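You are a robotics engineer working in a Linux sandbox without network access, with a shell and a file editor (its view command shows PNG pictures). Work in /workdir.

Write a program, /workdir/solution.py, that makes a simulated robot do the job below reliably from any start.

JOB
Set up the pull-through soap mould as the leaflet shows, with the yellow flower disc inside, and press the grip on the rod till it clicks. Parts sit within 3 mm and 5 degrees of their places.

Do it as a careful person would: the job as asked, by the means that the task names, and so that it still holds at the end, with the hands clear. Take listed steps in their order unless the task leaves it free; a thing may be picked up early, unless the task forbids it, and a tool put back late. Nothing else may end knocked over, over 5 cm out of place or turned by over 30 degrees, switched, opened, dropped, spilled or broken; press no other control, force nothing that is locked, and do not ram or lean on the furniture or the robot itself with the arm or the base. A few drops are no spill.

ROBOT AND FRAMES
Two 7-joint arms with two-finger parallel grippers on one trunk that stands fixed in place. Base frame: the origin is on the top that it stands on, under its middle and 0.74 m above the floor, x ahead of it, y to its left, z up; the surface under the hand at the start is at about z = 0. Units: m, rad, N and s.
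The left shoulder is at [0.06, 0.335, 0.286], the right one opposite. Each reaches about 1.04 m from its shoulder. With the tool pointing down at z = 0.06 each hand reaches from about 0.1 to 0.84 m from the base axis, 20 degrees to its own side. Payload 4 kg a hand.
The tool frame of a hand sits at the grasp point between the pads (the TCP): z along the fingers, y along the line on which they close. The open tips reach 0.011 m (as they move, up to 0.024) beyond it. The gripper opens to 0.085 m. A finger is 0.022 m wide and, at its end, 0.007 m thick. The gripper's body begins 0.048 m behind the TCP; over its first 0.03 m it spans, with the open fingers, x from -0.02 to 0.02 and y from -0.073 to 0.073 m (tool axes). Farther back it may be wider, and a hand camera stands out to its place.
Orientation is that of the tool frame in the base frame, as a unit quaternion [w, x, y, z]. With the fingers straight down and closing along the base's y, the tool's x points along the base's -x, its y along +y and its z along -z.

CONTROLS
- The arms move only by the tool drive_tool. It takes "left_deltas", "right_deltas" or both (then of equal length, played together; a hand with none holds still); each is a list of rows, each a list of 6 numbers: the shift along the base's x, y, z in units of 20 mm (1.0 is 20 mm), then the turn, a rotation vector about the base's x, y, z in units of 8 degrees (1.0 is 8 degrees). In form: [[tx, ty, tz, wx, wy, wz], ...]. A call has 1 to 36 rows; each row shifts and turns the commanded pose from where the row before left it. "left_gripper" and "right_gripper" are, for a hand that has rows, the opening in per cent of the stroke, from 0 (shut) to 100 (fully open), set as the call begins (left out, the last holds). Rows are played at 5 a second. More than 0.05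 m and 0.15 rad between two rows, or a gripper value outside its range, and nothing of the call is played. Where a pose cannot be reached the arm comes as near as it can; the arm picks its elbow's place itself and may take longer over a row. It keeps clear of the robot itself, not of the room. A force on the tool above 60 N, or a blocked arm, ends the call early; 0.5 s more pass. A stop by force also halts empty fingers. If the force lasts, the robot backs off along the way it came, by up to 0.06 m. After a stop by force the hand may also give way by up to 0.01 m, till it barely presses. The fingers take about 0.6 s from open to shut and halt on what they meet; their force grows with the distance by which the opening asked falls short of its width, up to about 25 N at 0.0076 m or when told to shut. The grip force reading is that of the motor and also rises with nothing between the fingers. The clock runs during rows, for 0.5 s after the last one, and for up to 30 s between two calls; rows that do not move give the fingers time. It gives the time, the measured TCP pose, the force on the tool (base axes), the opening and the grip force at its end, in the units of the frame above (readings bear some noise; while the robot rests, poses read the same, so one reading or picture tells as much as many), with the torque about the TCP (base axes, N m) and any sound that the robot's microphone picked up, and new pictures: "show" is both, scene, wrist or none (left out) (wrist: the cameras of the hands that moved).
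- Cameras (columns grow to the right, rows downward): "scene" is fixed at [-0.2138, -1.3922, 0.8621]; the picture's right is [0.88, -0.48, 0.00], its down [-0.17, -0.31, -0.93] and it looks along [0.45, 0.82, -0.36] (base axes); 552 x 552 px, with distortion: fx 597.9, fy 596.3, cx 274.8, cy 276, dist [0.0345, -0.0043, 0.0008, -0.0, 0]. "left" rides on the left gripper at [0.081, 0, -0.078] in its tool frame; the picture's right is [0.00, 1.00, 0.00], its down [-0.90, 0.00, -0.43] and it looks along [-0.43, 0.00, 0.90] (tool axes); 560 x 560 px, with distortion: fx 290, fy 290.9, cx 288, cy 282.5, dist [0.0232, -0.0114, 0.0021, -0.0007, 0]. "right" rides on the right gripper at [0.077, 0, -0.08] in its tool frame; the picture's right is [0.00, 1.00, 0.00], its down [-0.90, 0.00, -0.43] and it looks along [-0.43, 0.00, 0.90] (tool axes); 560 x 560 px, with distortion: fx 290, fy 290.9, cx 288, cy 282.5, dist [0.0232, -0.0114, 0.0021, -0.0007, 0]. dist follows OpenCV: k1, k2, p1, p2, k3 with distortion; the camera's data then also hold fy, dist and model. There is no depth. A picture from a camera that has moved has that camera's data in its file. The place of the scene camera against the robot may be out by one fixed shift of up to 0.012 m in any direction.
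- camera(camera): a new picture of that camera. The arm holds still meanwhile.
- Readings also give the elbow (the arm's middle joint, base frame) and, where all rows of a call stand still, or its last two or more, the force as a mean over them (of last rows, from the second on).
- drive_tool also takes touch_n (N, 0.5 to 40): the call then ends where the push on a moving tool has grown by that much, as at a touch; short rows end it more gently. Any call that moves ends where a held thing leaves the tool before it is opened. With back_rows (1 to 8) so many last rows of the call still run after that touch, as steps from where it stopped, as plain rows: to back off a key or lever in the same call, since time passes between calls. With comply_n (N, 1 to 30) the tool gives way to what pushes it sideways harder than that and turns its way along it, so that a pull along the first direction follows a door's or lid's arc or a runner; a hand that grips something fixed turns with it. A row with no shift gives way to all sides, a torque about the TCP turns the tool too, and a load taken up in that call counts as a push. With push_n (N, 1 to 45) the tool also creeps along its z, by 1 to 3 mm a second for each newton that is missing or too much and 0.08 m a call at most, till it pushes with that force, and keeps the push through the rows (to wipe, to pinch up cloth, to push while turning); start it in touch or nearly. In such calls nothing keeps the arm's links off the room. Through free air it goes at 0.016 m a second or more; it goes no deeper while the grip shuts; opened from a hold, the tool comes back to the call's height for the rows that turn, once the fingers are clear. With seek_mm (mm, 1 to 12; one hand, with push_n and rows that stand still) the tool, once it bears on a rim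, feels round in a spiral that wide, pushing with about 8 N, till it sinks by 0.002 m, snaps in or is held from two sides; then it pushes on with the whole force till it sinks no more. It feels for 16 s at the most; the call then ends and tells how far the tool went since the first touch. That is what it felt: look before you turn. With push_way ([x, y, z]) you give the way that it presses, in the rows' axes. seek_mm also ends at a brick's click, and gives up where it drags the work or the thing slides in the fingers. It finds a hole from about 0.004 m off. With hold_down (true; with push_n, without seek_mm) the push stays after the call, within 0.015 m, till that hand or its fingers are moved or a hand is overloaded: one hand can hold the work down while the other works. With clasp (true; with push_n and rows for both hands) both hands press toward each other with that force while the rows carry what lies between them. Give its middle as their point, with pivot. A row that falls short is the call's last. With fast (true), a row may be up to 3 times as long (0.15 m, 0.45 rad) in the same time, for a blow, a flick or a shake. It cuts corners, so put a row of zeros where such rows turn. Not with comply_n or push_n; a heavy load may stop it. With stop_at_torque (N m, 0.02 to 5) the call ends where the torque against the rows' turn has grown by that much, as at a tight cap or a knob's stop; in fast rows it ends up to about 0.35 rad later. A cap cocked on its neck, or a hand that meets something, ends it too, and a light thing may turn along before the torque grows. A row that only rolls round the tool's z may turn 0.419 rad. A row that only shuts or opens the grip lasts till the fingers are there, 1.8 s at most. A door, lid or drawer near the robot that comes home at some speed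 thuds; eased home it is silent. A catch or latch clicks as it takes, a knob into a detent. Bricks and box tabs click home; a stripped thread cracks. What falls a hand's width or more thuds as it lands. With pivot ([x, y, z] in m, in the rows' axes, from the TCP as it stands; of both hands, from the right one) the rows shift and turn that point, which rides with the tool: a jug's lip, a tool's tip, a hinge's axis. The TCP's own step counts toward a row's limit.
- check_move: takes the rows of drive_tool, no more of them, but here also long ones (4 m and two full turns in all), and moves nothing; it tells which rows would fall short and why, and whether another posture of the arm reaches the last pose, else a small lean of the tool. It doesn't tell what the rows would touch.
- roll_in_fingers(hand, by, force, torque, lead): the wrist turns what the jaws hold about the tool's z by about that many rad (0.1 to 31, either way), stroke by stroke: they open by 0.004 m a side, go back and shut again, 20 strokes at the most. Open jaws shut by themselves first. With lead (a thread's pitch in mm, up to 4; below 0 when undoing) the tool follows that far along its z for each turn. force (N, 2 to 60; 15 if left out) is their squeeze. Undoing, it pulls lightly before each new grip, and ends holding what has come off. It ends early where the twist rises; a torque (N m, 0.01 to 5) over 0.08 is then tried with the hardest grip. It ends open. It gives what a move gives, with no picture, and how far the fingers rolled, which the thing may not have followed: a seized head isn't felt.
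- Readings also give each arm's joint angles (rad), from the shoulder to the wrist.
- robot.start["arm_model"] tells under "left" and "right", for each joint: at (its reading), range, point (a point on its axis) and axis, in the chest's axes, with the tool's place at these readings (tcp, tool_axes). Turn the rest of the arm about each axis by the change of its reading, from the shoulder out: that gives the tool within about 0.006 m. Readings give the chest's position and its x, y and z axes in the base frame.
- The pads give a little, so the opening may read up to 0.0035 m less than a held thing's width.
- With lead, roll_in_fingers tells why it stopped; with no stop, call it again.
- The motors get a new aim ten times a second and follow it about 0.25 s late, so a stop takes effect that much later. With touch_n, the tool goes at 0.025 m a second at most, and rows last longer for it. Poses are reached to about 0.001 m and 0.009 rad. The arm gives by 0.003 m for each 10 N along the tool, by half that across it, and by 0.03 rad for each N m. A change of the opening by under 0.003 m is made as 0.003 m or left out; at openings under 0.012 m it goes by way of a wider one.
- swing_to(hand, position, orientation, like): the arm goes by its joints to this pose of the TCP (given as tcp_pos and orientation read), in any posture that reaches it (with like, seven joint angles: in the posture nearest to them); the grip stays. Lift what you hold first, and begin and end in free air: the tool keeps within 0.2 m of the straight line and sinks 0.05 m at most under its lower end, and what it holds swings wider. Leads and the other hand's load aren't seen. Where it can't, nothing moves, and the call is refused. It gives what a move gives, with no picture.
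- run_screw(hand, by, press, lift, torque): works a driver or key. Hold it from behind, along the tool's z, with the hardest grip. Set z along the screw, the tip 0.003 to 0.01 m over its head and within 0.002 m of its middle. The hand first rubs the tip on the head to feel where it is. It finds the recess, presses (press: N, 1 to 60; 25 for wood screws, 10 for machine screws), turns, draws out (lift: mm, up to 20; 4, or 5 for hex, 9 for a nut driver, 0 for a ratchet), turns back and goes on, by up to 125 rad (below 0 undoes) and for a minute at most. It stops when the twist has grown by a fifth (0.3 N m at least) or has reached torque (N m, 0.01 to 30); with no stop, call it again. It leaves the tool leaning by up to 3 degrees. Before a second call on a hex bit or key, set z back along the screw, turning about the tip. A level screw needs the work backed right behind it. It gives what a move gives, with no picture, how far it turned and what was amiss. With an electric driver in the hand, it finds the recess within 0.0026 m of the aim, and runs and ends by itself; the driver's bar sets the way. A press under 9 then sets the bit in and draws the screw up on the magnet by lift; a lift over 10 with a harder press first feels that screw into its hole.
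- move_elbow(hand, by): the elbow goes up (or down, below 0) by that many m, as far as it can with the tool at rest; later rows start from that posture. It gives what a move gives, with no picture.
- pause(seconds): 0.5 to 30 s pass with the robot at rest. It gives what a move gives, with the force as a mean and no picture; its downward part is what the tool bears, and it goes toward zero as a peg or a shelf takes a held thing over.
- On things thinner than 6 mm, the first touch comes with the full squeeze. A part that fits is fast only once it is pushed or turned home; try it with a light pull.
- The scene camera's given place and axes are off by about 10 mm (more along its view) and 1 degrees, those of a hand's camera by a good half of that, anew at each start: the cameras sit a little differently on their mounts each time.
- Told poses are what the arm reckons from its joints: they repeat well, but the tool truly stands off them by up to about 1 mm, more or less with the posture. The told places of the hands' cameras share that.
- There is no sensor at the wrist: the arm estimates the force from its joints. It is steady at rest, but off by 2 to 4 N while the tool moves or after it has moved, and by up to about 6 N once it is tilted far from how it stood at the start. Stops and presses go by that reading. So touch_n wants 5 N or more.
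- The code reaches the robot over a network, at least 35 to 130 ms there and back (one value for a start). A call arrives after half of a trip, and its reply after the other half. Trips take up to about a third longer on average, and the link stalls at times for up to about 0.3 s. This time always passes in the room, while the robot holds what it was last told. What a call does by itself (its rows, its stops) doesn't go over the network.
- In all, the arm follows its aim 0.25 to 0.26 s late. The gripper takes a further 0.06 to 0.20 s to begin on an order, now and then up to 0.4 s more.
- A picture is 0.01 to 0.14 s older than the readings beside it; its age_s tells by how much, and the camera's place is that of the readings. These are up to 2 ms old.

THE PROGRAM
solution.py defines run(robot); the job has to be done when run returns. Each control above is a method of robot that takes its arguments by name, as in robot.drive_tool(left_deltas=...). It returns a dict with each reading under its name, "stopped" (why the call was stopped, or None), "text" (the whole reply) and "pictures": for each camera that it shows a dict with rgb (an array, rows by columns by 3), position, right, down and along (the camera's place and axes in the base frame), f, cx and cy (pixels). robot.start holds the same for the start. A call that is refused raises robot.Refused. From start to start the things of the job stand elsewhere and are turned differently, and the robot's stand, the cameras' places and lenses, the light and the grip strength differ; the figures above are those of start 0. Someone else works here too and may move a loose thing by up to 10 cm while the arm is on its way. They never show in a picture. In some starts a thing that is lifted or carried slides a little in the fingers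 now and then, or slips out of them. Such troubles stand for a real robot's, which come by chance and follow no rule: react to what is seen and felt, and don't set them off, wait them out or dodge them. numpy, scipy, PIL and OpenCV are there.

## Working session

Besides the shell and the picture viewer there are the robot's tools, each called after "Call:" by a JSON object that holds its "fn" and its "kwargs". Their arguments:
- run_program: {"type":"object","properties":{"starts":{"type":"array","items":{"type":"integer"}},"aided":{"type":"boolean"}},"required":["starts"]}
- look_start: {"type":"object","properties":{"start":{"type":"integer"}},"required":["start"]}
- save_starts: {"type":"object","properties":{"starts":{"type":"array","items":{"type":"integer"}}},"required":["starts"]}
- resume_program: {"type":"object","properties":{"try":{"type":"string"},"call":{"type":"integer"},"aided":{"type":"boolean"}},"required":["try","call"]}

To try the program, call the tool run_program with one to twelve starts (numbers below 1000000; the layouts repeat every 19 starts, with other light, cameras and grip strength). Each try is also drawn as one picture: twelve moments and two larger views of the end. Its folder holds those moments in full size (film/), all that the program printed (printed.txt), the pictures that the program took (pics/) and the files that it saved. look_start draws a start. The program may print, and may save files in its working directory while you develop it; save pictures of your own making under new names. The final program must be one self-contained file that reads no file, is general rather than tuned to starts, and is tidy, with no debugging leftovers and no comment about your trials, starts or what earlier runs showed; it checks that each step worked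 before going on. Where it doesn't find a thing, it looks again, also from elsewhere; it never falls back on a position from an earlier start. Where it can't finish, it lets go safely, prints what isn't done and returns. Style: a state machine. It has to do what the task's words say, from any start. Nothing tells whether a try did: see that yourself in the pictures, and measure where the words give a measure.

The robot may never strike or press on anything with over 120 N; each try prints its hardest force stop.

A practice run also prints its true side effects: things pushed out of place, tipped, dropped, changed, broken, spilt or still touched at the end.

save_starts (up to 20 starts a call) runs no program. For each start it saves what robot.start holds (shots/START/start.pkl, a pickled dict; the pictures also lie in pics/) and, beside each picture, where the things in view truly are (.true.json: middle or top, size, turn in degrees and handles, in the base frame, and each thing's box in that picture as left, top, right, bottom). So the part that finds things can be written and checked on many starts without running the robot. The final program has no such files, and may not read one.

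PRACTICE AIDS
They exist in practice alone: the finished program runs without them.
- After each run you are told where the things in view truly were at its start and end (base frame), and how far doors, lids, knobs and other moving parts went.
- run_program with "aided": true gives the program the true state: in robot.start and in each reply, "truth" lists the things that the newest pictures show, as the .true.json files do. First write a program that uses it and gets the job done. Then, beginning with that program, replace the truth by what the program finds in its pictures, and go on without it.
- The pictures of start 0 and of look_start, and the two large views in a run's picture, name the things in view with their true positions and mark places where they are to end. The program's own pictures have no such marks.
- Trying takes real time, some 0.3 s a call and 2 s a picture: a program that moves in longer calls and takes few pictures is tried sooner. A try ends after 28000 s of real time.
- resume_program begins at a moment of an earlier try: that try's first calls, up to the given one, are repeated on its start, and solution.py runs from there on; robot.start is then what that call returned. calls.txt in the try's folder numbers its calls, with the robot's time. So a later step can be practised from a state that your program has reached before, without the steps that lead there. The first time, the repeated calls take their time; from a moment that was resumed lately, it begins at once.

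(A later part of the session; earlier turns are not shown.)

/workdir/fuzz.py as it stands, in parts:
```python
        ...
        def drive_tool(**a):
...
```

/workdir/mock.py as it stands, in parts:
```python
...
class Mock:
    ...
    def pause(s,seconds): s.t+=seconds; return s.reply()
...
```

```bash
cd /workdir && cat src/d_find.py src/e_plan.py
```

```text
# ----------------------------------------------------------------------------
# Finding things
# ----------------------------------------------------------------------------

BENCH = ((0.04, 0.66), (-0.44, 0.68))
FOUND = 0.3         # the share of a thing's edges that has to show
# The tilts, in degrees, at which each thing can come to rest.
RESTS = {"cap": (0, 90, 180), "disc": (0, 20, 135, 180), "pipe": (0, 90), "collar": (0, 20, 90, 180),
         "spout": (0, 63, 180), "grip": (0, 82, 180)}


class Outline:
    """Tells how much of a thing's colour its outline takes in, less the other colours, at poses near a first one."""

    def __init__(self, body, views, votes, margin):
        self.shape, self.sights = body.shape, []
        for view, image in zip(views, votes):
            eye = view.pose[:3, 3]
            scale = view.matrix[0, 0] / norm(body.middle - eye)
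            pixels = view.project(apply(body.pose, body.shape.skin))
            low = np.maximum(pixels.min(axis=0) - margin * scale, 0)
            high = np.minimum(pixels.max(axis=0) + margin * scale, image.shape[::-1])
            if (high - low).min() > 5:
                step = np.sqrt((high - low).prod() / (5000 if body.name in ("rod", "board", "leaflet") else 700))
                grid = np.mgrid[low[0]:high[0]:step, low[1]:high[1]:step].reshape(2, -1).T
                weights = sample(image, grid[:, None])[:, 0] * (step / scale) ** 2
                if weights.any():
                    self.sights.append((eye, view.rays(grid[weights != 0]), weights[weights != 0]))

    def area(self, where):
        return sum(weights[np.isfinite(self.shape.hit(apply(inverse(where), eye), rays @ where[:3, :3]))].sum()
                   for eye, rays, weights in self.sights)

    def settle(self, body, step):
        """Slide and turn the body to the best pose, by first steps of so many m; gives the area.

        Only the rod may also rise and tip.
        """
        middle, first = body.middle, body.pose
        arm = max(body.shape.radius, body.shape.height / 2)
        count = 5 if body.name == "rod" else 2 if body.shape.plate is None and not round(body.tilt) % 180 else 3

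        def placed(values):
            x, y, turn, z, tip = np.pad(values, (0, 5 - count))
            axes = rotation((turn * UP + tip * np.cross(UP, first[:3, 2])) / arm)
            return pose(middle + [x, y, z], axes) @ shifted(first, -middle)

        options = {"initial_simplex": step * np.eye(count + 1, count, -1),
                   "xatol": step / 8, "fatol": np.inf, "maxfev": 25 * count}
        best = minimize(lambda x: -self.area(placed(x)), np.zeros(count), method="Nelder-Mead", options=options)
        body.pose = placed(best.x)
        return -best.fun


def find_sheet(name, views):
    """The board or the leaflet, or None."""
    slope = about("y", LEAFLET_SLOPE * (name == "leaflet"))
    body = Body(name, pose((0.4, 0.1, 0), slope))
    outline = Outline(body, views, [view.votes(name) for view in views], 1.0)
    places = np.mgrid[0.2:0.7:0.1, -0.2:0.5:0.1, 0:1].reshape(3, -1).T
    body.pose = max((pose(place, slope) for place in places), key=outline.area)
    if max(outline.settle(body, step) for step in (0.04, 0.01)) < 0.02:
        return None
    fit([body.expect((30, 30, 0.1), (0.01, 0.01, 5))], views, (12, 6, 3), play=0.008)
    return body


def attitudes(name):
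    """The ways in which a thing may stand or lie, in groups that look alike."""
    if name == "foot":
        return [[about("z", yaw) for yaw in range(0, 90, 10)]]
    step = 12 if name == "pipe" else 30
    return [[about("z", yaw) @ about("y", tilt) for yaw in range(0, 360 if tilt % 180 else 1, step)]
            for tilt in RESTS.get(name, (0,))]


def tally(views, images, places):
    """For each row of places, the mean of each view's image there, summed over the views."""
    chunks = np.array_split(places, len(places) // 30000 + 1)
    return np.concatenate([sum(sample(image, view.project(chunk)).mean(axis=1) for image, view in zip(images, views))
                           for chunk in chunks])


def spread(images, size):
    return [cv2.dilate(image, np.ones((size, size))) for image in images]


def guesses(name, views, votes, levels):
    """A few poses for each way of resting on the given levels at which the thing's colour fills its shape."""
    shape = SHAPES[name]
    grid = np.mgrid[slice(*BENCH[0], 0.005), slice(*BENCH[1], 0.005), 0:1].reshape(3, -1).T
    points = np.unique((shape.surface(0.012, 6, 0.003) - UP * shape.height / 2).round(3), axis=0)
    narrow, wide, found = spread(votes, 3), spread(votes, 15), []
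    for group in attitudes(name):
        resting = -((shape.skin - UP * shape.height / 2) @ group[0].T)[:, 2].min() + 0.004 * (name == "foot")
        middles = np.vstack([grid + UP * (resting + level) for level in levels])
        strength = tally(views, wide, middles[:, None])
        likely = np.argsort(-strength)[:900]
        middles = middles[likely[strength[likely] > 0]]
        if not len(middles):
            continue
        scores = np.array([tally(views, narrow, middles[:, None] + points @ axes.T) for axes in group])
        for _ in range(2):
            turn, place = np.unravel_index(scores.argmax(), scores.shape)
            if scores[turn, place] < -0.4 * len(views):
                break
            found.append(Body(name, pose(middles[place] - group[turn][:, 2] * shape.height / 2, group[turn])))
            near = np.linalg.norm(middles - middles[place], axis=1) < max(0.02, shape.height / 4)
            alike = np.array([axes[:, 2] @ group[turn][:, 2] > 0.5 for axes in group])
            scores[np.ix_(alike, near)] = -np.inf
    return found


def rod_guesses(views, votes):
    """Poses, lying or leaning and either way round, at which the rod would follow a streak in all views."""
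    half = SHAPES["rod"].height / 2
    grid = np.mgrid[slice(*BENCH[0], 0.004), slice(*BENCH[1], 0.004), 0.003:0.08:0.004].reshape(3, -1).T
    likely = grid[np.argsort(-tally(views, spread(votes, 3), grid[:, None]))[:1000]]
    middles, aims = RANDOM.choice(likely, (2, 30000)) + RANDOM.normal(0, MM, (2, 30000, 3))
    axes, found = unit(aims - middles), []
    lines = middles[:, None] + axes[:, None] * np.linspace(-half, half, 30)[:, None]
    scores = np.where(lines[..., 2].min(axis=1) > -0.003, tally(views, votes, lines), -np.inf)
    while scores.max() > 0 and len(found) < 6:
        middle, axis = middles[scores.argmax()], axes[scores.argmax()]
        found += [Body("rod", pose(middle - half * way, swing(UP, way))) for way in (axis, -axis)]
        scores[np.linalg.norm(np.cross(middles - middle, axis), axis=1) < 0.01] = -np.inf
    return found


def best_views(body, views, count):
    """The views that show most of the body."""
    points = apply(body.pose, body.shape.skin[::5])

    def merit(view):
        shown = view.within(view.project(points), 5) & ~view.hidden(points)
        return shown.mean() / norm(view.pose[:3, 3] - body.middle) ** 0.5

    return sorted(views, key=merit, reverse=True)[:count]


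def sketches(name, views, others=(), levels=(0, BOARD_TOP)):
    """The likeliest poses of a thing by its colour and outline alone, best first."""
    votes = [view.votes(name, others) for view in views]
    bodies = rod_guesses(views, votes) if name == "rod" else guesses(name, views, votes, levels)
    areas = [Outline(body, views, votes, 0.012).settle(body, 0.003 if name == "rod" else 0.006) for body in bodies]
    return [bodies[i] for i in np.argsort(areas)[::-1][:6] if areas[i] >= min(max(areas) / 2, max(areas) - 0.001)]


def find(name, views, others, fixed):
    """The thing as the views show it, on the bench and outside the fixed obstacles; or None."""
    trials = sketches(name, views, others)
    for body in trials:
        fit([body.expect((12, 12, 5), (15, 15, 15))], best_views(body, views, 4), (7, 5, 3, 2, 2), others, play=MM)
    possible = [body for body in trials
                if body.lowest > -0.003 and all(block.distance(body.middle) > 0 for block in fixed)]
    return max((body for body in possible if body.support > FOUND and body.evidence > 8), default=None,
               key=lambda body: body.evidence * (1.3 if body.tilt < 30 else 1))


# ----------------------------------------------------------------------------
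# Obstacles and paths
# ----------------------------------------------------------------------------

class Block:
    """A box as an obstacle; extra is clearance that it asks for beyond the usual."""

    def __init__(self, frame, half, extra=0.0):
        self.frame, self.inward, self.half, self.extra = frame, inverse(frame), np.array(half), extra

    @classmethod
    def between(cls, low, high, frame=np.eye(4), extra=0.0):
        low, high = np.array(low), np.array(high)
        return cls(frame @ pose((low + high) / 2), (high - low) / 2, extra)

    def distance(self, points):
        over = np.abs(apply(self.inward, points)) - self.half
        return np.linalg.norm(np.maximum(over, 0), axis=-1) + np.minimum(over.max(axis=-1), 0) - self.extra


class Drum:
    """A cylinder along the z of its frame as an obstacle."""

    def __init__(self, frame, radius, low, high, extra=0.0):
        self.inward = inverse(frame @ pose(UP * (low + high) / 2))
        self.radius, self.half, self.extra = radius, (high - low) / 2, extra

    def distance(self, points):
        local = apply(self.inward, points)
        out, over = np.hypot(local[..., 0], local[..., 1]) - self.radius, np.abs(local[..., 2]) - self.half
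        return np.hypot(np.maximum(out, 0), np.maximum(over, 0)) + np.minimum(np.maximum(out, over), 0) - self.extra


class Balls:
    """An arm's links as an obstacle."""

    def __init__(self, centres, radii):
        self.centres, self.radii = centres, radii

    def distance(self, points):
        square = (points ** 2).sum(axis=-1)[..., None] - 2 * points @ self.centres.T + (self.centres ** 2).sum(axis=-1)
        return (np.sqrt(np.maximum(square, 0)) - self.radii).min(axis=-1)


def solids(body, extra=0.0):
    """A body as obstacles."""
    shape = body.shape
    drums = [Drum(body.pose, r * MM, low * MM, high * MM, extra)
             for r, low, high in DRUMS.get(body.name, [(shape.radius / MM, 0, shape.height / MM)])]
    return drums if shape.plate is None else drums + [Block.between(*shape.plate, body.pose, extra)]


def hand_points(opening, pitch):
    """Points on the hand's surface in the tool frame."""
    return np.vstack([box_points(frame, half, pitch * (1 if half.min() < 0.012 else 1.6))
                      for frame, half in hand_boxes(opening)])


def clearances(obstacles, tools, points):
    """For each tool pose and each obstacle, the least distance of the tool's points from it, up to 5 cm."""
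    placed = points @ tools[:, :3, :3].transpose(0, 2, 1) + tools[:, None, :3, 3]
    middle = (points.min(axis=0) + points.max(axis=0)) / 2
    bound = np.linalg.norm(points - middle, axis=1).max()
    middles = tools[:, :3, :3] @ middle + tools[:, :3, 3]
    least = np.full((len(tools), len(obstacles)), 0.05)
    for k, obstacle in enumerate(obstacles):
        near = obstacle.distance(middles) < bound + 0.05
        if near.any():
            least[near, k] = obstacle.distance(placed[near]).min(axis=1, initial=0.05)
    return least


def clearance(obstacles, tools, points):
    return clearances(obstacles, tools, points).min(axis=1, initial=0.05)


class Space:
    """Tells how much room one arm has, with its hand and load, among given obstacles."""

    def __init__(self, kinematics, obstacles, points):
        self.kinematics, self.obstacles, self.points = kinematics, obstacles, points
        self.pedestal = pedestal(kinematics)

    def link_rooms(self, q):
        """For each posture, the links' distances from each obstacle, the pedestal and the hand; and the tool poses."""
        tools, centres, radii = self.kinematics.links(q)
        hand = np.concatenate([tools[:, None, :3, 3] + tools[:, None, :3, :3] @ p
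                               for p in ([0, 0, -0.02], [0.06, 0, -0.1], [0, 0, -0.1])], axis=1)
        rooms = [(obstacle.distance(centres) - radii).min(axis=1) for obstacle in self.obstacles] + [
            (self.pedestal.distance(centres[:, 12:]) - radii[12:]).min(axis=1),
            np.linalg.norm(hand[:, :, None] - centres[:, None, :7], axis=3).min(axis=(1, 2)) - 0.11]
        return np.transpose(rooms), tools

    def rooms(self, q):
        """For each posture, the links' and the hand's distances from each obstacle."""
        rooms, tools = self.link_rooms(q)
        return np.hstack([rooms, clearances(self.obstacles + [self.pedestal], tools, self.points)])

    def hand_room(self, tools):
        return clearance(self.obstacles + [self.pedestal], tools, self.points)

    def options(self, runs, penalty=0.0):
        """The ways in which the arm can follow one of the runs of tool poses, best first."""
        kinematics = self.kinematics
        hand_room = np.full(len(runs), np.inf)
        for step in reversed(range(runs.shape[1])):
            free = hand_room > MM
            hand_room[free] = np.minimum(hand_room[free], self.hand_room(runs[free, step]))
        free = np.flatnonzero(hand_room > MM)
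        q, index, swivel = kinematics.solve(runs[free, 0])
        if not len(q):
            return []
        index = free[index]
        first = q = kinematics.follow(q, runs[index, 0])[0]
        good, slack, room = np.ones(len(q), bool), np.full(len(q), 0.4), np.full(len(q), 0.04)
        for step in range(runs.shape[1]):
            q, reached = kinematics.follow(q, runs[index, step], 3)
            good &= reached
            slack, room = np.minimum(slack, kinematics.slack(q)), np.minimum(room, self.link_rooms(q)[0].min(axis=1))
        cost = ((penalty + 100 * np.maximum(0.015 - hand_room, 0))[index]
                + 40 * (0.04 - room) + 5 * (0.4 - slack) + np.abs(swivel) / 80)
        good &= (slack > 0.1) & (room > 0.01)
        return [Option(cost[i], index[i], first[i]) for i in np.argsort(cost) if good[i]]

    def path(self, start, options):
        """One of the best options, and postures that lead to it by free straight lines in joint space; or None.

        Trees grow from both ends. With time they take in worse options, and pass closer to the obstacles.
        Near an end, the path may be as close to each obstacle as that end is.
        """
        free = self.rooms(np.array([option.posture for option in options[:500]])).min(axis=1) > -0.002
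        options = list(itertools.compress(options, free))
        options = options[:10] + options[10:40:3] + options[40:400:12]
        ends = np.array([start] + [option.posture for option in options])
        rooms_at_ends, margin = self.rooms(ends), 0.02

        def free_part(a, b):
            line = np.linspace(a, b, int(effort(b - a) / 0.025) + 2)
            for first in range(1, len(line), 12):
                piece = line[first:first + 12]
                needed = (rooms_at_ends - 0.002 + 0.08 * effort(piece[:, None] - ends)[..., None]).min(axis=1)
                blocked = np.flatnonzero((self.rooms(piece) < np.minimum(needed, margin)).any(axis=1))
                if len(blocked):
                    return line[1:first + blocked[0] - 1], False
            return line[1:], True

        def grow(tree, aim):
            route = tree[effort(np.array([route[-1] for route in tree]) - aim).argmin()]
            line, whole = free_part(route[-1], aim)
            for q in line[::-8][::-1]:
                route = route + [q]
                tree.append(route)
            return route, whole

        outward, inward, waiting = [[start]], [], list(options)
        for step in range(600 if options else 0):
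            margin = max(0.02 - step / 15000, 0.008)
            while waiting and waiting[0].cost < options[0].cost + 1 + (step / 60) ** 2:
                option = waiting.pop(0)
                inward.append([option, option.posture])
                if free_part(start, option.posture)[1]:
                    return option, [start, option.posture]
            tree, other = (inward, outward) if step % 2 else (outward, inward)
            near = grow(tree, self.beside(tree[RANDOM.integers(len(tree))][-1]))[0]
            far, met = grow(other, near[-1])
            if met:
                (option, *back), route = (near, far) if step % 2 else (far, near)
                route, short = route[1:] + back[-2::-1], [start]
                while route:
                    reach = next(k for k in reversed(range(len(route))) if not k or free_part(short[-1], route[k])[1])
                    short, route = short + [route[reach]], route[reach + 1:]
                return option, short
        return None

    def beside(self, q):
        """A random posture near this one: with the joints moved anyhow, or with the tool mainly shifted up and back."""
        tool = self.kinematics.forward(q[None])[0][0]
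        if RANDOM.random() < 0.3:
            q = q + RANDOM.normal(0, 0.1, 7) / JOINT_WEIGHT
        else:
            goal = shifted(tool, RANDOM.normal(0.04 * (UP - tool[:3, 2]), 0.07))
            q = self.kinematics.follow(q[None] + RANDOM.normal(0, 0.15, 7), goal[None], 2)[0][0]
        return np.clip(q, *self.kinematics.limits.T + [[0.08], [-0.08]])


Option = collections.namedtuple("Option", "cost index posture")
JOINT_WEIGHT = np.array([0.35, 0.45, 0.3, 0.4, 0.25, 0.3, 0.1])
DRUMS = {"foot": [(42.3, 0, 38)], "rod": [(8, 0, 4), (3, 0, 186)],
         "spout": [(10, 0, 14), (15, 14, 20), (21, 20, 28), (28, 28, 47)],
         **{name: [(21.5, 0, 3), (7.5, 0, 17)] for name in ("disc", "star", "wheel")}}


def effort(change):
    """About how far a change of the joint angles moves the arm, in m."""
    return np.abs(change) @ JOINT_WEIGHT


def columns(options):
    """The options' costs, indices and postures as arrays."""
    return (np.array(column) for column in zip(*options))


def pedestal(kinematics):
    return Drum(pose(kinematics.shoulder * [1, 1, 0]), 0.048, 0, 0.3)


def standing_things(leaflet):
    """The robot's mast and the leaflet's stand; leaflet is the sheet's frame at the middle of its lower edge."""
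    return [Block.between((-0.12, -0.045, 0), (0.08, 0.045, 0.14)),
            Block.between((-0.03, -0.03, 0), (0.03, 0.03, 0.85), pose((0, 0, 0.1), about("y", -11)), extra=0.005),
            Block.between((-0.006, -0.22, 0), (0.2, 0.22, 0.335), leaflet)]


def room(leaflet):
    """The bench, the shelf above it and the furniture around it."""
    shelf = leaflet[0, 3] - 0.045
    return [Block.between((-2, -2, -1), (2, 2, 0)),
            Block.between((shelf, -2, 0.6), (2, 2, 2)),
            Block.between((shelf, -2, 0.48), (2, -0.38, 2)),
            Block.between((shelf, 0.62, 0.48), (2, 2, 2)),
            Block.between((shelf + 0.22, -2, 0), (2, 2, 2)),
            Block.between((-2, -2, 0), (-0.35, 2, 2)),
            Block.between((-2, 0.71, 0), (2, 2, 2)),
            Block.between((-2, -2, 0), (2, -0.46, 0.22))]


def fixtures(board):
    """The kit's board, with the rod's cradle and the ring on it; board is the frame under the board's middle."""
    return [Block.between((-0.13, -0.29, -0.1), (0.13, 0.29, BOARD_TOP), board),
            Drum(board @ pose((-0.02, -0.22, 0)), 0.0185, 0, 0.025, 0.002),
            *(Block(board @ pose((0.094, y, 0.019)), (0.012, 0.005, 0.019), 0.002) for y in (-0.1165, -0.244))]
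```

```bash
cd /workdir && ls runs/037_start115 runs/037_start115/pics | head -120 | tr '\n' ' '; cat runs/037_start115/printed.txt
```

```text
runs/037_start115: calls.txt film film.png pics printed.txt solution.py  runs/037_start115/pics: 000_left.json 000_left.png 000_right.json 000_right.png 000_scene.json 000_scene.png 006_left.json 006_left.png 009_left.json 009_left.png 012_left.json 012_left.png 014_left.json 014_left.png 018_right.json 018_right.png 021_right.json 021_right.png 024_right.json 024_right.png 026_right.json 026_right.png 034_left.json 034_left.png 036_left.json 036_left.png 039_left.json 039_left.png 051_left.json 051_left.png 054_left.json 054_left.png 058_left.json 058_left.png 060_left.json 060_left.png 062_left.json 062_left.png 070_right.json 070_right.png 075_right.json 075_right.png 076_left.json 076_left.png 099_left.json 099_left.png 101_left.json 101_left.png 110_right.json 110_right.png 112_right.json 112_right.png 114_right.json 114_right.png 126_left.json 126_left.png 128_left.json 128_left.png 129_right.json 129_right.png 146_left.json 146_left.png 148_left.json 148_left.png 149_right.json 149_right.png 170_left.json 170_left.png 172_left.json 172_left.png 173_right.json 173_right.png 186_right.json 186_right.png 189_right.json 189_right.png 195_right.json 195_right.png 201_right.json 201_right.png 207_right.json 207_right.png 210_right.json 210_right.png 212_right.json 212_right.png 216_right.json 216_right.png 221_right.json 221_right.png 223_right.json 223_right.png 226_right.json 226_right.png 228_right.json 228_right.png seat (rod): the rod caught on the cap
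seat (rod): the rod caught on the cap
inspect (rod): the rod does not show in the mould
inspect (rod): the rod does not show in the mould
fetch (rod): there is no free way for the left arm
fetch (rod): there is no free way for the left arm
fetch (rod): there is no free way for the left arm
fetch (rod): there is no free way for the left arm
fetch (rod): there is no free way for the left arm
fetch (rod): there is no free way for the left arm
Not done: the rod, disc, pipe, collar, spout, grip.
```

View /workdir/runs/037_start115/film.png

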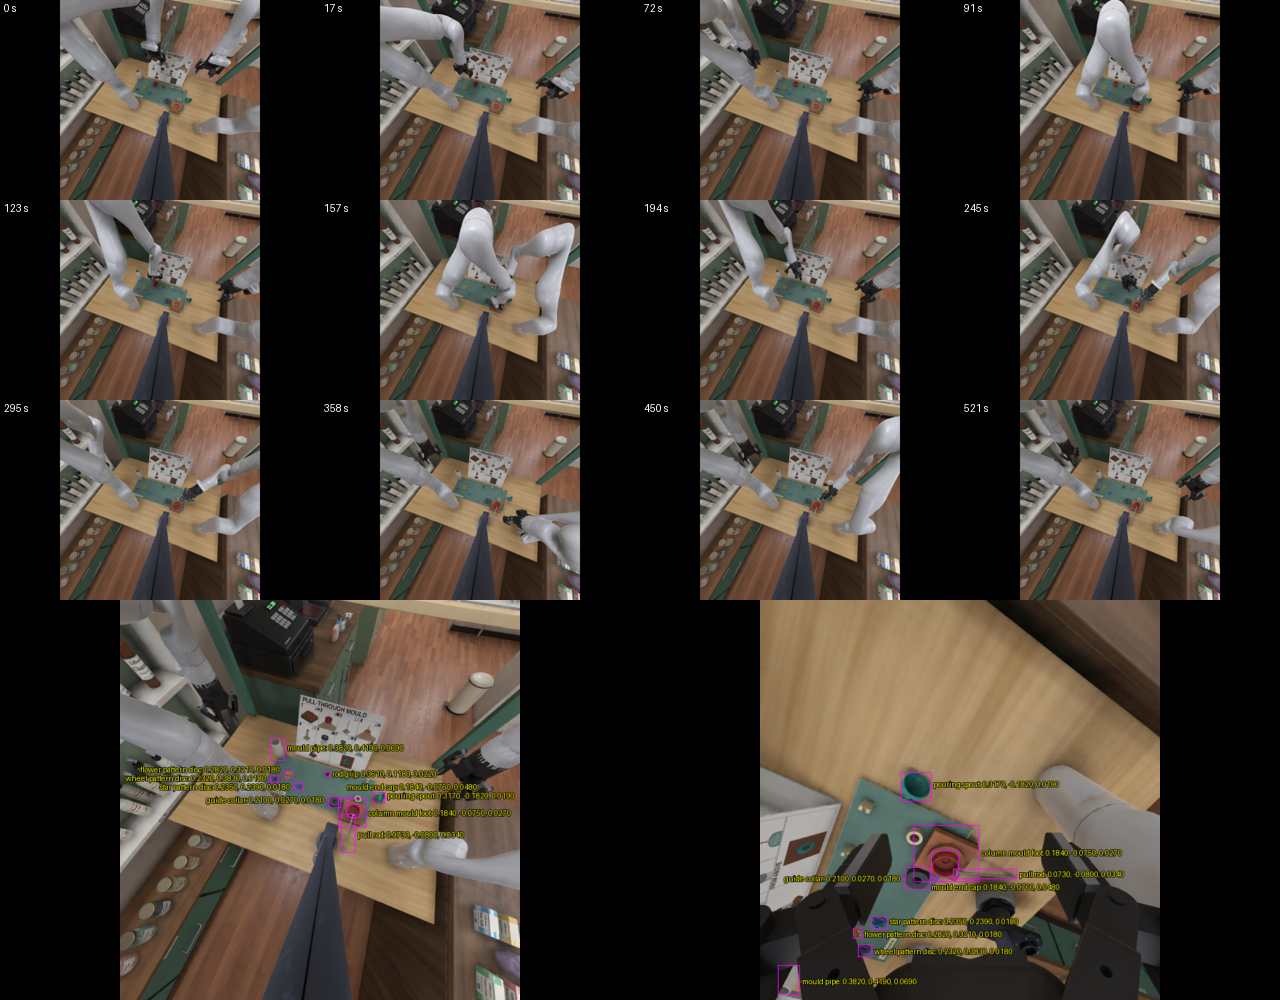

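```bash
cd /workdir && python3 - <<'EOF'
import cv2,numpy as np
n=['034_left','039_left','051_left','054_left','099_left','126_left','170_left','172_left','186_right']
ims=[cv2.resize(cv2.imread('runs/037_start115/pics/%s.png'%k),(470,470)) for k in n]
for im,k in zip(ims,n): cv2.putText(im,k,(5,20),0,0.6,(0,255,255),2)
cv2.imwrite('/tmp/m115.png',np.vstack([np.hstack(ims[i:i+3]) for i in (0,3,6)]))
EOF
grep -n "== level_foot" -A12 runs/032_start58/log.txt | cut -c1-220 | head -30; grep -n "foot d" runs/032_start58/log.txt | cut -c1-140 | head -20
```

```text
2:== level_foot cap None #21 t40 real 104
3-  fit1 #26 | foot d[-0.3 1.2 0.0] 0.2° t2.4 s0.63/619 err[-0.2 -1.1 -0.2] T2
4-  fit2 #28 | foot d[-0.1 0.3 0.0] 0.2° t2.6 s0.56/676 err[-0.3 -0.8 -0.2] T2
5-  fit3 #30 | foot d[-0.2 -0.2 0.0] 0.2° t2.7 s0.53/687 err[-0.5 -1.0 -0.2] T2
6-  fit4 #42 | foot d[1.2 0.0 -1.4] 2.1° t1.9 s0.65/1216 err[0.2 0.3 1.0] T2
7-== fetch cap left #42 t98 real 159
8-  fit5 #46 | cap d[-0.9 0.0 0.0] 0.1° t0.1 s0.65/332 err[-0.2 0.3 0.1] T0
9-  fit6 #48 | cap d[0.0 0.0 0.0] 0.2° t0.1 s0.63/405 err[-0.1 0.3 0.1] T0
10-  fit7 #50 | cap d[-0.1 0.2 0.0] 0.0° t0.2 s0.63/467 err[-0.2 0.5 0.2] T0
11-== carry cap left #53 t118 real 179
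12-== aim cap left #54 t121 real 183
13-  among8 #60 | cap d[0.7 -0.1 0.5] 0.4° t2.2 s0.55/717 err[-0.2 -0.3 0.8] T2
14-  fit9 #60 | foot d[0.4 -0.6 -0.4] 0.1° t1.9 s0.63/870 err[0.6 -0.3 0.6] T2
3:  fit1 #26 | foot d[-0.3 1.2 0.0] 0.2° t2.4 s0.63/619 err[-0.2 -1.1 -0.2] T2
4:  fit2 #28 | foot d[-0.1 0.3 0.0] 0.2° t2.6 s0.56/676 err[-0.3 -0.8 -0.2] T2
5:  fit3 #30 | foot d[-0.2 -0.2 0.0] 0.2° t2.7 s0.53/687 err[-0.5 -1.0 -0.2] T2
6:  fit4 #42 | foot d[1.2 0.0 -1.4] 2.1° t1.9 s0.65/1216 err[0.2 0.3 1.0] T2
14:  fit9 #60 | foot d[0.4 -0.6 -0.4] 0.1° t1.9 s0.63/870 err[0.6 -0.3 0.6] T2
15:  fit10 #60 | cap d[-0.2 -0.0 0.2] 0.1° t2.3 s0.53/255 err[-0.4 -0.3 1.0] T2 | foot d[-0.3 0.2 -0.1] 0.0° t1.8 s0.56/870 err[0.3 -0.1 0.6
18:  fit11 #85 | foot d[0.2 -0.1 -0.1] 0.1° t2.0 s0.56/895 err[0.5 -0.2 0.5] T2
20:  fit13 #85 | foot d[-0.0 0.1 0.0] 0.0° t2.0 s0.57/895 err[0.5 -0.1 0.5] T2 | cap d[-0.1 0.1 0.0] 0.1° t1.4 s0.61/493 err[-0.1 0.4 0.6] T
33:  fit20 #131 | foot d[0.3 -0.4 -0.4] 0.1° t1.9 s0.61/601 err[0.9 -0.5 0.1] T2
35:  fit22 #131 | foot d[0.1 0.1 0.2] 0.1° t1.9 s0.58/610 err[0.9 -0.4 0.3] T2 | rod d[0.3 0.8 -0.4] 0.1° t2.0 s0.76/295 err[1.1 -0.3 1.0] T
56:  fit32 #206 | foot d[-0.7 -0.2 -0.3] 0.1° t1.9 s0.58/647 err[0.3 -0.6 0.0] T2
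59:  fit35 #206 | foot d[-0.2 0.5 -0.1] 0.0° t1.9 s0.58/648 err[0.1 -0.1 -0.1] T2 | disc d[-0.1 0.3 0.1] 0.0° t1.8 s0.41/210 err[-0.4 0.3 1.
74:  fit45 #265 | foot d[0.1 -0.5 -0.1] 0.0° t1.9 s0.57/610 err[0.2 -0.6 -0.2] T2
77:  fit48 #265 | foot d[0.0 0.3 -0.1] 0.1° t1.8 s0.57/613 err[0.2 -0.3 -0.3] T2 | pipe d[-0.0 0.1 -0.4] 0.0° t2.1 s0.61/330 err[0.3 -0.2 0.
93:  fit58 #317 | foot d[0.7 -0.2 -0.5] 0.1° t1.8 s0.56/562 err[1.0 -0.5 -0.7] T2
96:  fit61 #317 | foot d[0.0 0.2 -0.3] 0.0° t1.8 s0.56/564 err[1.0 -0.3 -1.0] T2 | collar d[-0.0 0.5 -0.2] 0.1° t1.8 s0.58/257 err[0.7 0.3 0
112:  fit71 #377 | foot d[-0.9 -0.3 0.5] 0.0° t1.8 s0.60/545 err[0.1 -0.6 -0.6] T2
115:  fit74 #377 | foot d[0.1 0.2 -0.2] 0.0° t1.8 s0.60/549 err[0.2 -0.4 -0.8] T2 | spout d[0.3 0.3 -0.6] 0.1° t1.7 s0.54/462 err[-0.0 -0.1 
128:  fit81 #418 | foot d[0.8 -0.1 -0.2] 0.0° t1.8 s0.57/567 err[1.0 -0.5 -0.9] T2
130:  fit83 #418 | foot d[-0.0 0.0 0.0] 0.0° t1.8 s0.57/568 err[1.0 -0.5 -0.9] T2 | grip d[-0.0 0.2 0.1] 0.0° t1.8 s0.64/146 err[-0.0 0.6 1.
```

View /tmp/m115.png

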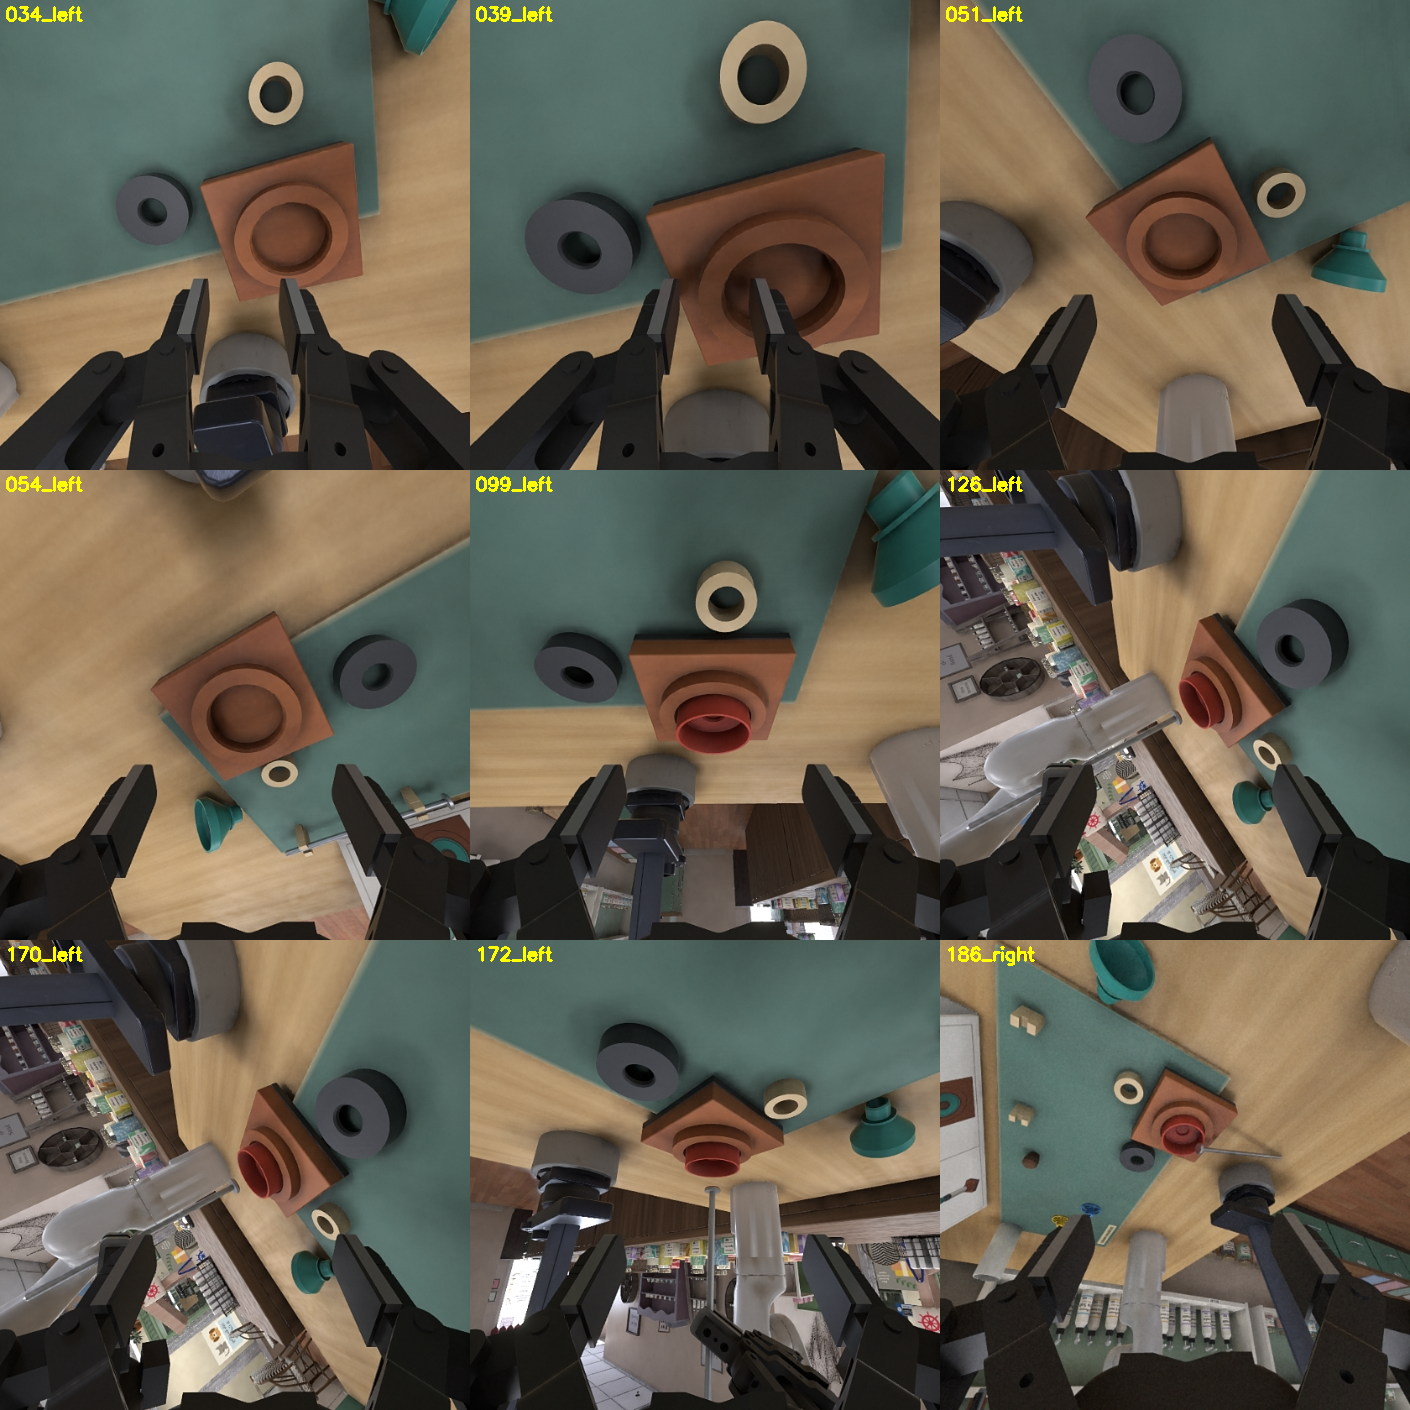

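```bash
cd /workdir && sed -n '120,190p' runs/037_start115/calls.txt | tr '\n' ';'
```

```text
120 272.5 s camera;121 275.3 s swing_to;122 275.4 s camera;123 275.5 s camera;124 277.4 s drive_tool;125 278.2 s drive_tool;126 279.0 s drive_tool;127 279.8 s drive_tool;128 282.1 s drive_tool;129 283.3 s drive_tool;130 284.9 s drive_tool;131 285.7 s drive_tool;132 288.3 s swing_to;133 291.8 s swing_to;134 295.3 s swing_to;135 297.1 s swing_to;136 298.1 s drive_tool;137 299.4 s swing_to;138 304.4 s swing_to;139 308.6 s swing_to;140 311.4 s swing_to;141 311.5 s camera;142 315.1 s swing_to;143 315.2 s camera;144 315.4 s camera;145 317.2 s drive_tool;146 317.9 s drive_tool;147 318.8 s drive_tool;148 319.5 s drive_tool;149 321.5 s drive_tool;150 322.9 s drive_tool;151 325.1 s drive_tool;152 326.7 s drive_tool;153 332.4 s swing_to;154 337.7 s swing_to;155 349.8 s swing_to;156 349.9 s camera;157 357.8 s swing_to;158 357.9 s camera;159 359.1 s drive_tool;160 359.8 s drive_tool;161 360.8 s drive_tool;162 361.9 s drive_tool;163 364.7 s swing_to;164 364.8 s camera;165 368.1 s swing_to;166 371.7 s swing_to;167 375.1 s swing_to;168 376.8 s swing_to;169 376.9 s camera;170 378.0 s drive_tool;171 378.8 s drive_tool;172 379.8 s drive_tool;173 380.8 s drive_tool;174 384.9 s swing_to;175 385.0 s camera;176 399.2 s swing_to;177 399.3 s camera;178 404.0 s swing_to;179 404.1 s camera;180 411.1 s swing_to;181 414.4 s swing_to;182 417.8 s swing_to;183 417.9 s camera;184 422.4 s swing_to;185 426.9 s swing_to;186 431.2 s swing_to;187 431.3 s camera;188 444.5 s swing_to;189 444.6 s camera;190 450.2 s swing_to;
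```

```bash
cd /workdir && cp solution.py final_036.py && cat > solution.py <<'EOF'
import numpy as np,cv2
def run(robot):
    def show(tag,o):
        print(tag,'stopped',o['stopped'] and o['stopped'][:60],'F',o['right_force'],'T',o['right_torque'],'pos',o['right_tcp_pos'],'open',o['right_opening'])
        print('   ',[(t['name'],t['centre'],t.get('tilt'),t.get('size')) for t in o.get('truth') or [] if t['name'] in('pull rod','mould end cap','column mould foot')])
    def pic(tag):
        o=robot.camera(camera='left'); show(tag,o); cv2.imwrite('p_%s.png'%tag,o['pictures']['left']['rgb'][...,::-1])
    o=robot.start; print([ (k,v) for k,v in o.items() if k.startswith('right_')])
    pic('before')
    for k in range(5):
        o=robot.drive_tool(right_deltas=[[0,0,-0.0,0,0,0]],**({'right_gripper':24.} if k==0 else {})); pic('open%d'%k)
EOF
```

```text
(no output)
```

Call:
{"fn": "resume_program", "kwargs": {"try": "037_start115", "call": 149, "aided": true}}

```text
start 115: the program crashed; ended at 321 s after 1 calls; force stops 0; side effects: wj column rod is still touched; picture: runs/038_start115/film.png
truly, at the start (base frame, m): column mould foot middle [0.17, -0.073, 0.027], turned 91.0 degrees; mould end cap middle [0.357, 0.213, 0.023], turned 165.0 degrees; pull rod middle [0.38, -0.039, 0.032], turned 1.0 degrees; flower pattern disc middle [0.282, 0.321, 0.018], turned 2.0 degrees; mould pipe middle [0.382, 0.419, 0.069], turned 94.0 degrees; guide collar middle [0.21, 0.027, 0.018], turned -94.0 degrees; pouring spout middle [0.302, -0.174, 0.019], turned 50.0 degrees; rod grip middle [0.361, 0.118, 0.022], turned -176.0 degrees; leaflet middle [0.53, 0.135, 0.133], turned -90.0 degrees; star pattern disc middle [0.235, 0.239,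 0.018], turned -89.0 degrees; column mould kit board middle [0.282, 0.137, 0.018], turned -89.0 degrees; wheel pattern disc middle [0.232, 0.383, 0.018], turned -89.0 degrees; leaflet middle [0.506, 0.135, 0.773], turned 90.0 degrees; leaflet middle [0.506, -0.293, 0.773], turned 90.0 degrees
truly, at the end (base frame, m): column mould foot middle [0.184, -0.075, 0.027], turned 90.0 degrees; mould end cap middle [0.184, -0.076, 0.048], turned 102.0 degrees; pull rod middle [0.18, -0.075, 0.131], turned 165.0 degrees; flower pattern disc middle [0.282, 0.321, 0.018], turned 2.0 degrees; mould pipe middle [0.382, 0.419, 0.069], turned 94.0 degrees; guide collar middle [0.21, 0.027, 0.018], turned -94.0 degrees; pouring spout middle [0.317, -0.182, 0.019], turned 3.0 degrees; column mould kit board middle [0.282, 0.137, 0.018], turned -89.0 degrees; star pattern disc middle [0.235, 0.239, 0.018], turned -89.0 degrees; leaflet middle [0.53, 0.135, 0.133], turned -90.0 degrees; wheel pattern disc middle [0.232, 0.383, 0.018], turned -89.0 degrees
[('right_tcp_pos', [0.1881, -0.0802, 0.1647]), ('right_orientation', [-0.456, 0.229, 0.85, 0.128]), ('right_force', [-2.1, 2.4, 2.9]), ('right_torque', [-0.35, -0.24, -0.17]), ('right_opening', 0.0057), ('right_gripper_force', 35.9), ('right_joint angles', [0.272, 0.635, -0.065, 2.115, -0.705, 1.243, 2.815]), ('right_elbow', [0.3021, -0.2681, 0.6251])]
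Traceback (most recent call last):
  File "solution.py", line 9, in run
    pic('before')
    ~~~^^^^^^^^^^
  File "solution.py", line 7, in pic
    o=robot.camera(camera='left'); show(tag,o); cv2.imwrite('p_%s.png'%tag,o['pictures']['left']['rgb'][...,::-1])
                                   ~~~~^^^^^^^
  File "solution.py", line 4, in show
    print(tag,'stopped',o['stopped'] and o['stopped'][:60],'F',o['right_force'],'T',o['right_torque'],'pos',o['right_tcp_pos'],'open',o['right_opening'])
                                                               ~^^^^^^^^^^^^^^^
KeyError: 'right_force'
```

```bash
cd /workdir && cat > solution.py <<'EOF'
import numpy as np,cv2
def run(robot):
    def pic(tag):
        o=robot.camera(camera='left'); cv2.imwrite('p_%s.png'%tag,o['pictures']['left']['rgb'][...,::-1])
        print(tag,o.get('t'),[(t['name'][-4:],t['centre'],t.get('tilt')) for t in o.get('truth') or [] if t['name'] in('pull rod','column mould foot')])
    pic('before')
    o=robot.drive_tool(right_deltas=[[0]*6],right_gripper=24.); print(o['right_opening'],o['right_tcp_pos'])
    for k in range(6): pic('open%d'%k)
    robot.pause(seconds=2); pic('later')
EOF
```

```text
(no output)
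```

Call:
{"fn": "resume_program", "kwargs": {"try": "037_start115", "call": 149, "aided": true}}

```text
start 115: the program ran to its end; ended at 326 s after 10 calls; force stops 0; side effects: none; picture: runs/039_start115/film.png
truly, at the start (base frame, m): column mould foot middle [0.17, -0.073, 0.027], turned 91.0 degrees; mould end cap middle [0.357, 0.213, 0.023], turned 165.0 degrees; pull rod middle [0.38, -0.039, 0.032], turned 1.0 degrees; flower pattern disc middle [0.282, 0.321, 0.018], turned 2.0 degrees; mould pipe middle [0.382, 0.419, 0.069], turned 94.0 degrees; guide collar middle [0.21, 0.027, 0.018], turned -94.0 degrees; pouring spout middle [0.302, -0.174, 0.019], turned 50.0 degrees; rod grip middle [0.361, 0.118, 0.022], turned -176.0 degrees; leaflet middle [0.53, 0.135, 0.133], turned -90.0 degrees; star pattern disc middle [0.235, 0.239, 0.018], turned -89.0 degrees; column mould kit board middle [0.282, 0.137, 0.018], turned -89.0 degrees; wheel pattern disc middle [0.232, 0.383, 0.018], turned -89.0 degrees; leaflet middle [0.506, 0.135, 0.773], turned 90.0 degrees; leaflet middle [0.506, -0.293, 0.773], turned 90.0 degrees
truly, at the end (base frame, m): column mould foot middle [0.184, -0.075, 0.027], turned 90.0 degrees; mould end cap middle [0.184, -0.076, 0.048], turned 102.0 degrees; pull rod middle [0.18, -0.076, 0.131], turned 165.0 degrees; flower pattern disc middle [0.282, 0.321, 0.018], turned 2.0 degrees; mould pipe middle [0.382, 0.419, 0.069], turned 94.0 degrees; guide collar middle [0.21, 0.027, 0.018], turned -94.0 degrees; pouring spout middle [0.317, -0.182, 0.019], turned 3.0 degrees; column mould kit board middle [0.282, 0.137, 0.018], turned -89.0 degrees; star pattern disc middle [0.235, 0.239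, 0.018], turned -89.0 degrees; leaflet middle [0.53, 0.135, 0.133], turned -90.0 degrees; wheel pattern disc middle [0.232, 0.383, 0.018], turned -89.0 degrees
before None [('foot', [0.184, -0.075, 0.027], 2), (' rod', [0.18, -0.075, 0.131], 2)]
0.0201 [0.1881, -0.0801, 0.1634]
open0 None [('foot', [0.184, -0.075, 0.027], 2), (' rod', [0.18, -0.076, 0.131], 2)]
open1 None [('foot', [0.184, -0.075, 0.027], 2), (' rod', [0.18, -0.075, 0.131], 2)]
open2 None [('foot', [0.184, -0.075, 0.027], 2), (' rod', [0.18, -0.076, 0.131], 2)]
open3 None [('foot', [0.184, -0.075, 0.027], 2), (' rod', [0.18, -0.075, 0.131], 2)]
open4 None [('foot', [0.184, -0.075, 0.027], 2), (' rod', [0.18, -0.076, 0.131], 2)]
open5 None [('foot', [0.184, -0.075, 0.027], 2), (' rod', [0.18, -0.076, 0.131], 2)]
later None [('foot', [0.184, -0.075, 0.027], 2), (' rod', [0.18, -0.076, 0.131], 2)]
```

```bash
cd /workdir && cat > solution.py <<'EOF'
import numpy as np,cv2
def run(robot):
    o=robot.start; print([ (k,v) for k,v in o.items() if k in('right_tcp_pos','right_orientation','right_opening')])
    for k in range(3):
        o=robot.camera(camera='left'); cv2.imwrite('p_%d.png'%k,o['pictures']['left']['rgb'][...,::-1])
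        print([(t['name'][-4:],t['centre'],t.get('tilt')) for t in o.get('truth') or [] if t['name'] in('pull rod','column mould foot')])
        robot.pause(seconds=0.6)
EOF
```

```text
(no output)
```

Call:
{"fn": "resume_program", "kwargs": {"try": "037_start115", "call": 152, "aided": true}}

```text
start 115: the program ran to its end; ended at 330 s after 6 calls; force stops 0; side effects: none; picture: runs/040_start115/film.png
truly, at the start (base frame, m): column mould foot middle [0.17, -0.073, 0.027], turned 91.0 degrees; mould end cap middle [0.357, 0.213, 0.023], turned 165.0 degrees; pull rod middle [0.38, -0.039, 0.032], turned 1.0 degrees; flower pattern disc middle [0.282, 0.321, 0.018], turned 2.0 degrees; mould pipe middle [0.382, 0.419, 0.069], turned 94.0 degrees; guide collar middle [0.21, 0.027, 0.018], turned -94.0 degrees; pouring spout middle [0.302, -0.174, 0.019], turned 50.0 degrees; rod grip middle [0.361, 0.118, 0.022], turned -176.0 degrees; leaflet middle [0.53, 0.135, 0.133], turned -90.0 degrees; star pattern disc middle [0.235, 0.239, 0.018], turned -89.0 degrees; column mould kit board middle [0.282, 0.137, 0.018], turned -89.0 degrees; wheel pattern disc middle [0.232, 0.383, 0.018], turned -89.0 degrees; leaflet middle [0.506, 0.135, 0.773], turned 90.0 degrees; leaflet middle [0.506, -0.293, 0.773], turned 90.0 degrees
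truly, at the end (base frame, m): column mould foot middle [0.184, -0.075, 0.027], turned 90.0 degrees; mould end cap middle [0.184, -0.076, 0.048], turned 102.0 degrees; pull rod middle [0.18, -0.076, 0.131], turned 165.0 degrees; flower pattern disc middle [0.282, 0.321, 0.018], turned 2.0 degrees; mould pipe middle [0.382, 0.419, 0.069], turned 94.0 degrees; guide collar middle [0.21, 0.027, 0.018], turned -94.0 degrees; pouring spout middle [0.317, -0.182, 0.019], turned 3.0 degrees; rod grip middle [0.361, 0.118, 0.022], turned -176.0 degrees; column mould kit board middle [0.282, 0.137, 0.018], turned -89.0 degrees; star pattern disc middle [0.235, 0.239, 0.018], turned -89.0 degrees; leaflet middle [0.53, 0.135, 0.133], turned -90.0 degrees; wheel pattern disc middle [0.232, 0.383, 0.018], turned -89.0 degrees
[('right_tcp_pos', [0.239, -0.1097, 0.2027]), ('right_orientation', [-0.456, 0.23, 0.85, 0.129]), ('right_opening', 0.0851)]
[('foot', [0.184, -0.075, 0.027], 2), (' rod', [0.18, -0.076, 0.131], 2)]
[('foot', [0.184, -0.075, 0.027], 2), (' rod', [0.18, -0.076, 0.131], 2)]
[('foot', [0.184, -0.075, 0.027], 2), (' rod', [0.18, -0.076, 0.131], 2)]
```

Call:
{"fn": "resume_program", "kwargs": {"try": "037_start115", "call": 154, "aided": true}}

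```text
start 115: the program ran to its end; ended at 341 s after 6 calls; force stops 0; side effects: none; picture: runs/041_start115/film.png
truly, at the start (base frame, m): column mould foot middle [0.17, -0.073, 0.027], turned 91.0 degrees; mould end cap middle [0.357, 0.213, 0.023], turned 165.0 degrees; pull rod middle [0.38, -0.039, 0.032], turned 1.0 degrees; flower pattern disc middle [0.282, 0.321, 0.018], turned 2.0 degrees; mould pipe middle [0.382, 0.419, 0.069], turned 94.0 degrees; guide collar middle [0.21, 0.027, 0.018], turned -94.0 degrees; pouring spout middle [0.302, -0.174, 0.019], turned 50.0 degrees; rod grip middle [0.361, 0.118, 0.022], turned -176.0 degrees; leaflet middle [0.53, 0.135, 0.133], turned -90.0 degrees; star pattern disc middle [0.235, 0.239, 0.018], turned -89.0 degrees; column mould kit board middle [0.282, 0.137, 0.018], turned -89.0 degrees; wheel pattern disc middle [0.232, 0.383, 0.018], turned -89.0 degrees; leaflet middle [0.506, 0.135, 0.773], turned 90.0 degrees; leaflet middle [0.506, -0.293, 0.773], turned 90.0 degrees
truly, at the end (base frame, m): column mould foot middle [0.184, -0.075, 0.027], turned 90.0 degrees; mould end cap middle [0.184, -0.076, 0.048], turned 102.0 degrees; pull rod middle [0.18, -0.076, 0.131], turned 165.0 degrees; flower pattern disc middle [0.282, 0.321, 0.018], turned 2.0 degrees; mould pipe middle [0.382, 0.419, 0.069], turned 94.0 degrees; guide collar middle [0.21, 0.027, 0.018], turned -94.0 degrees; pouring spout middle [0.317, -0.182, 0.019], turned 3.0 degrees; rod grip middle [0.361, 0.118, 0.022], turned -176.0 degrees; column mould kit board middle [0.282, 0.137, 0.018], turned -89.0 degrees; wheel pattern disc middle [0.232, 0.383, 0.018], turned -89.0 degrees; leaflet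 middle [0.53, 0.135, 0.133], turned -90.0 degrees; star pattern disc middle [0.235, 0.239, 0.018], turned -89.0 degrees
[('right_tcp_pos', [0.239, -0.1098, 0.2029]), ('right_orientation', [-0.456, 0.23, 0.85, 0.129]), ('right_opening', 0.0851)]
[('foot', [0.184, -0.075, 0.027], 2), (' rod', [0.18, -0.076, 0.131], 2)]
[('foot', [0.184, -0.075, 0.027], 2), (' rod', [0.18, -0.076, 0.131], 2)]
[('foot', [0.184, -0.075, 0.027], 2), (' rod', [0.18, -0.076, 0.131], 2)]
```

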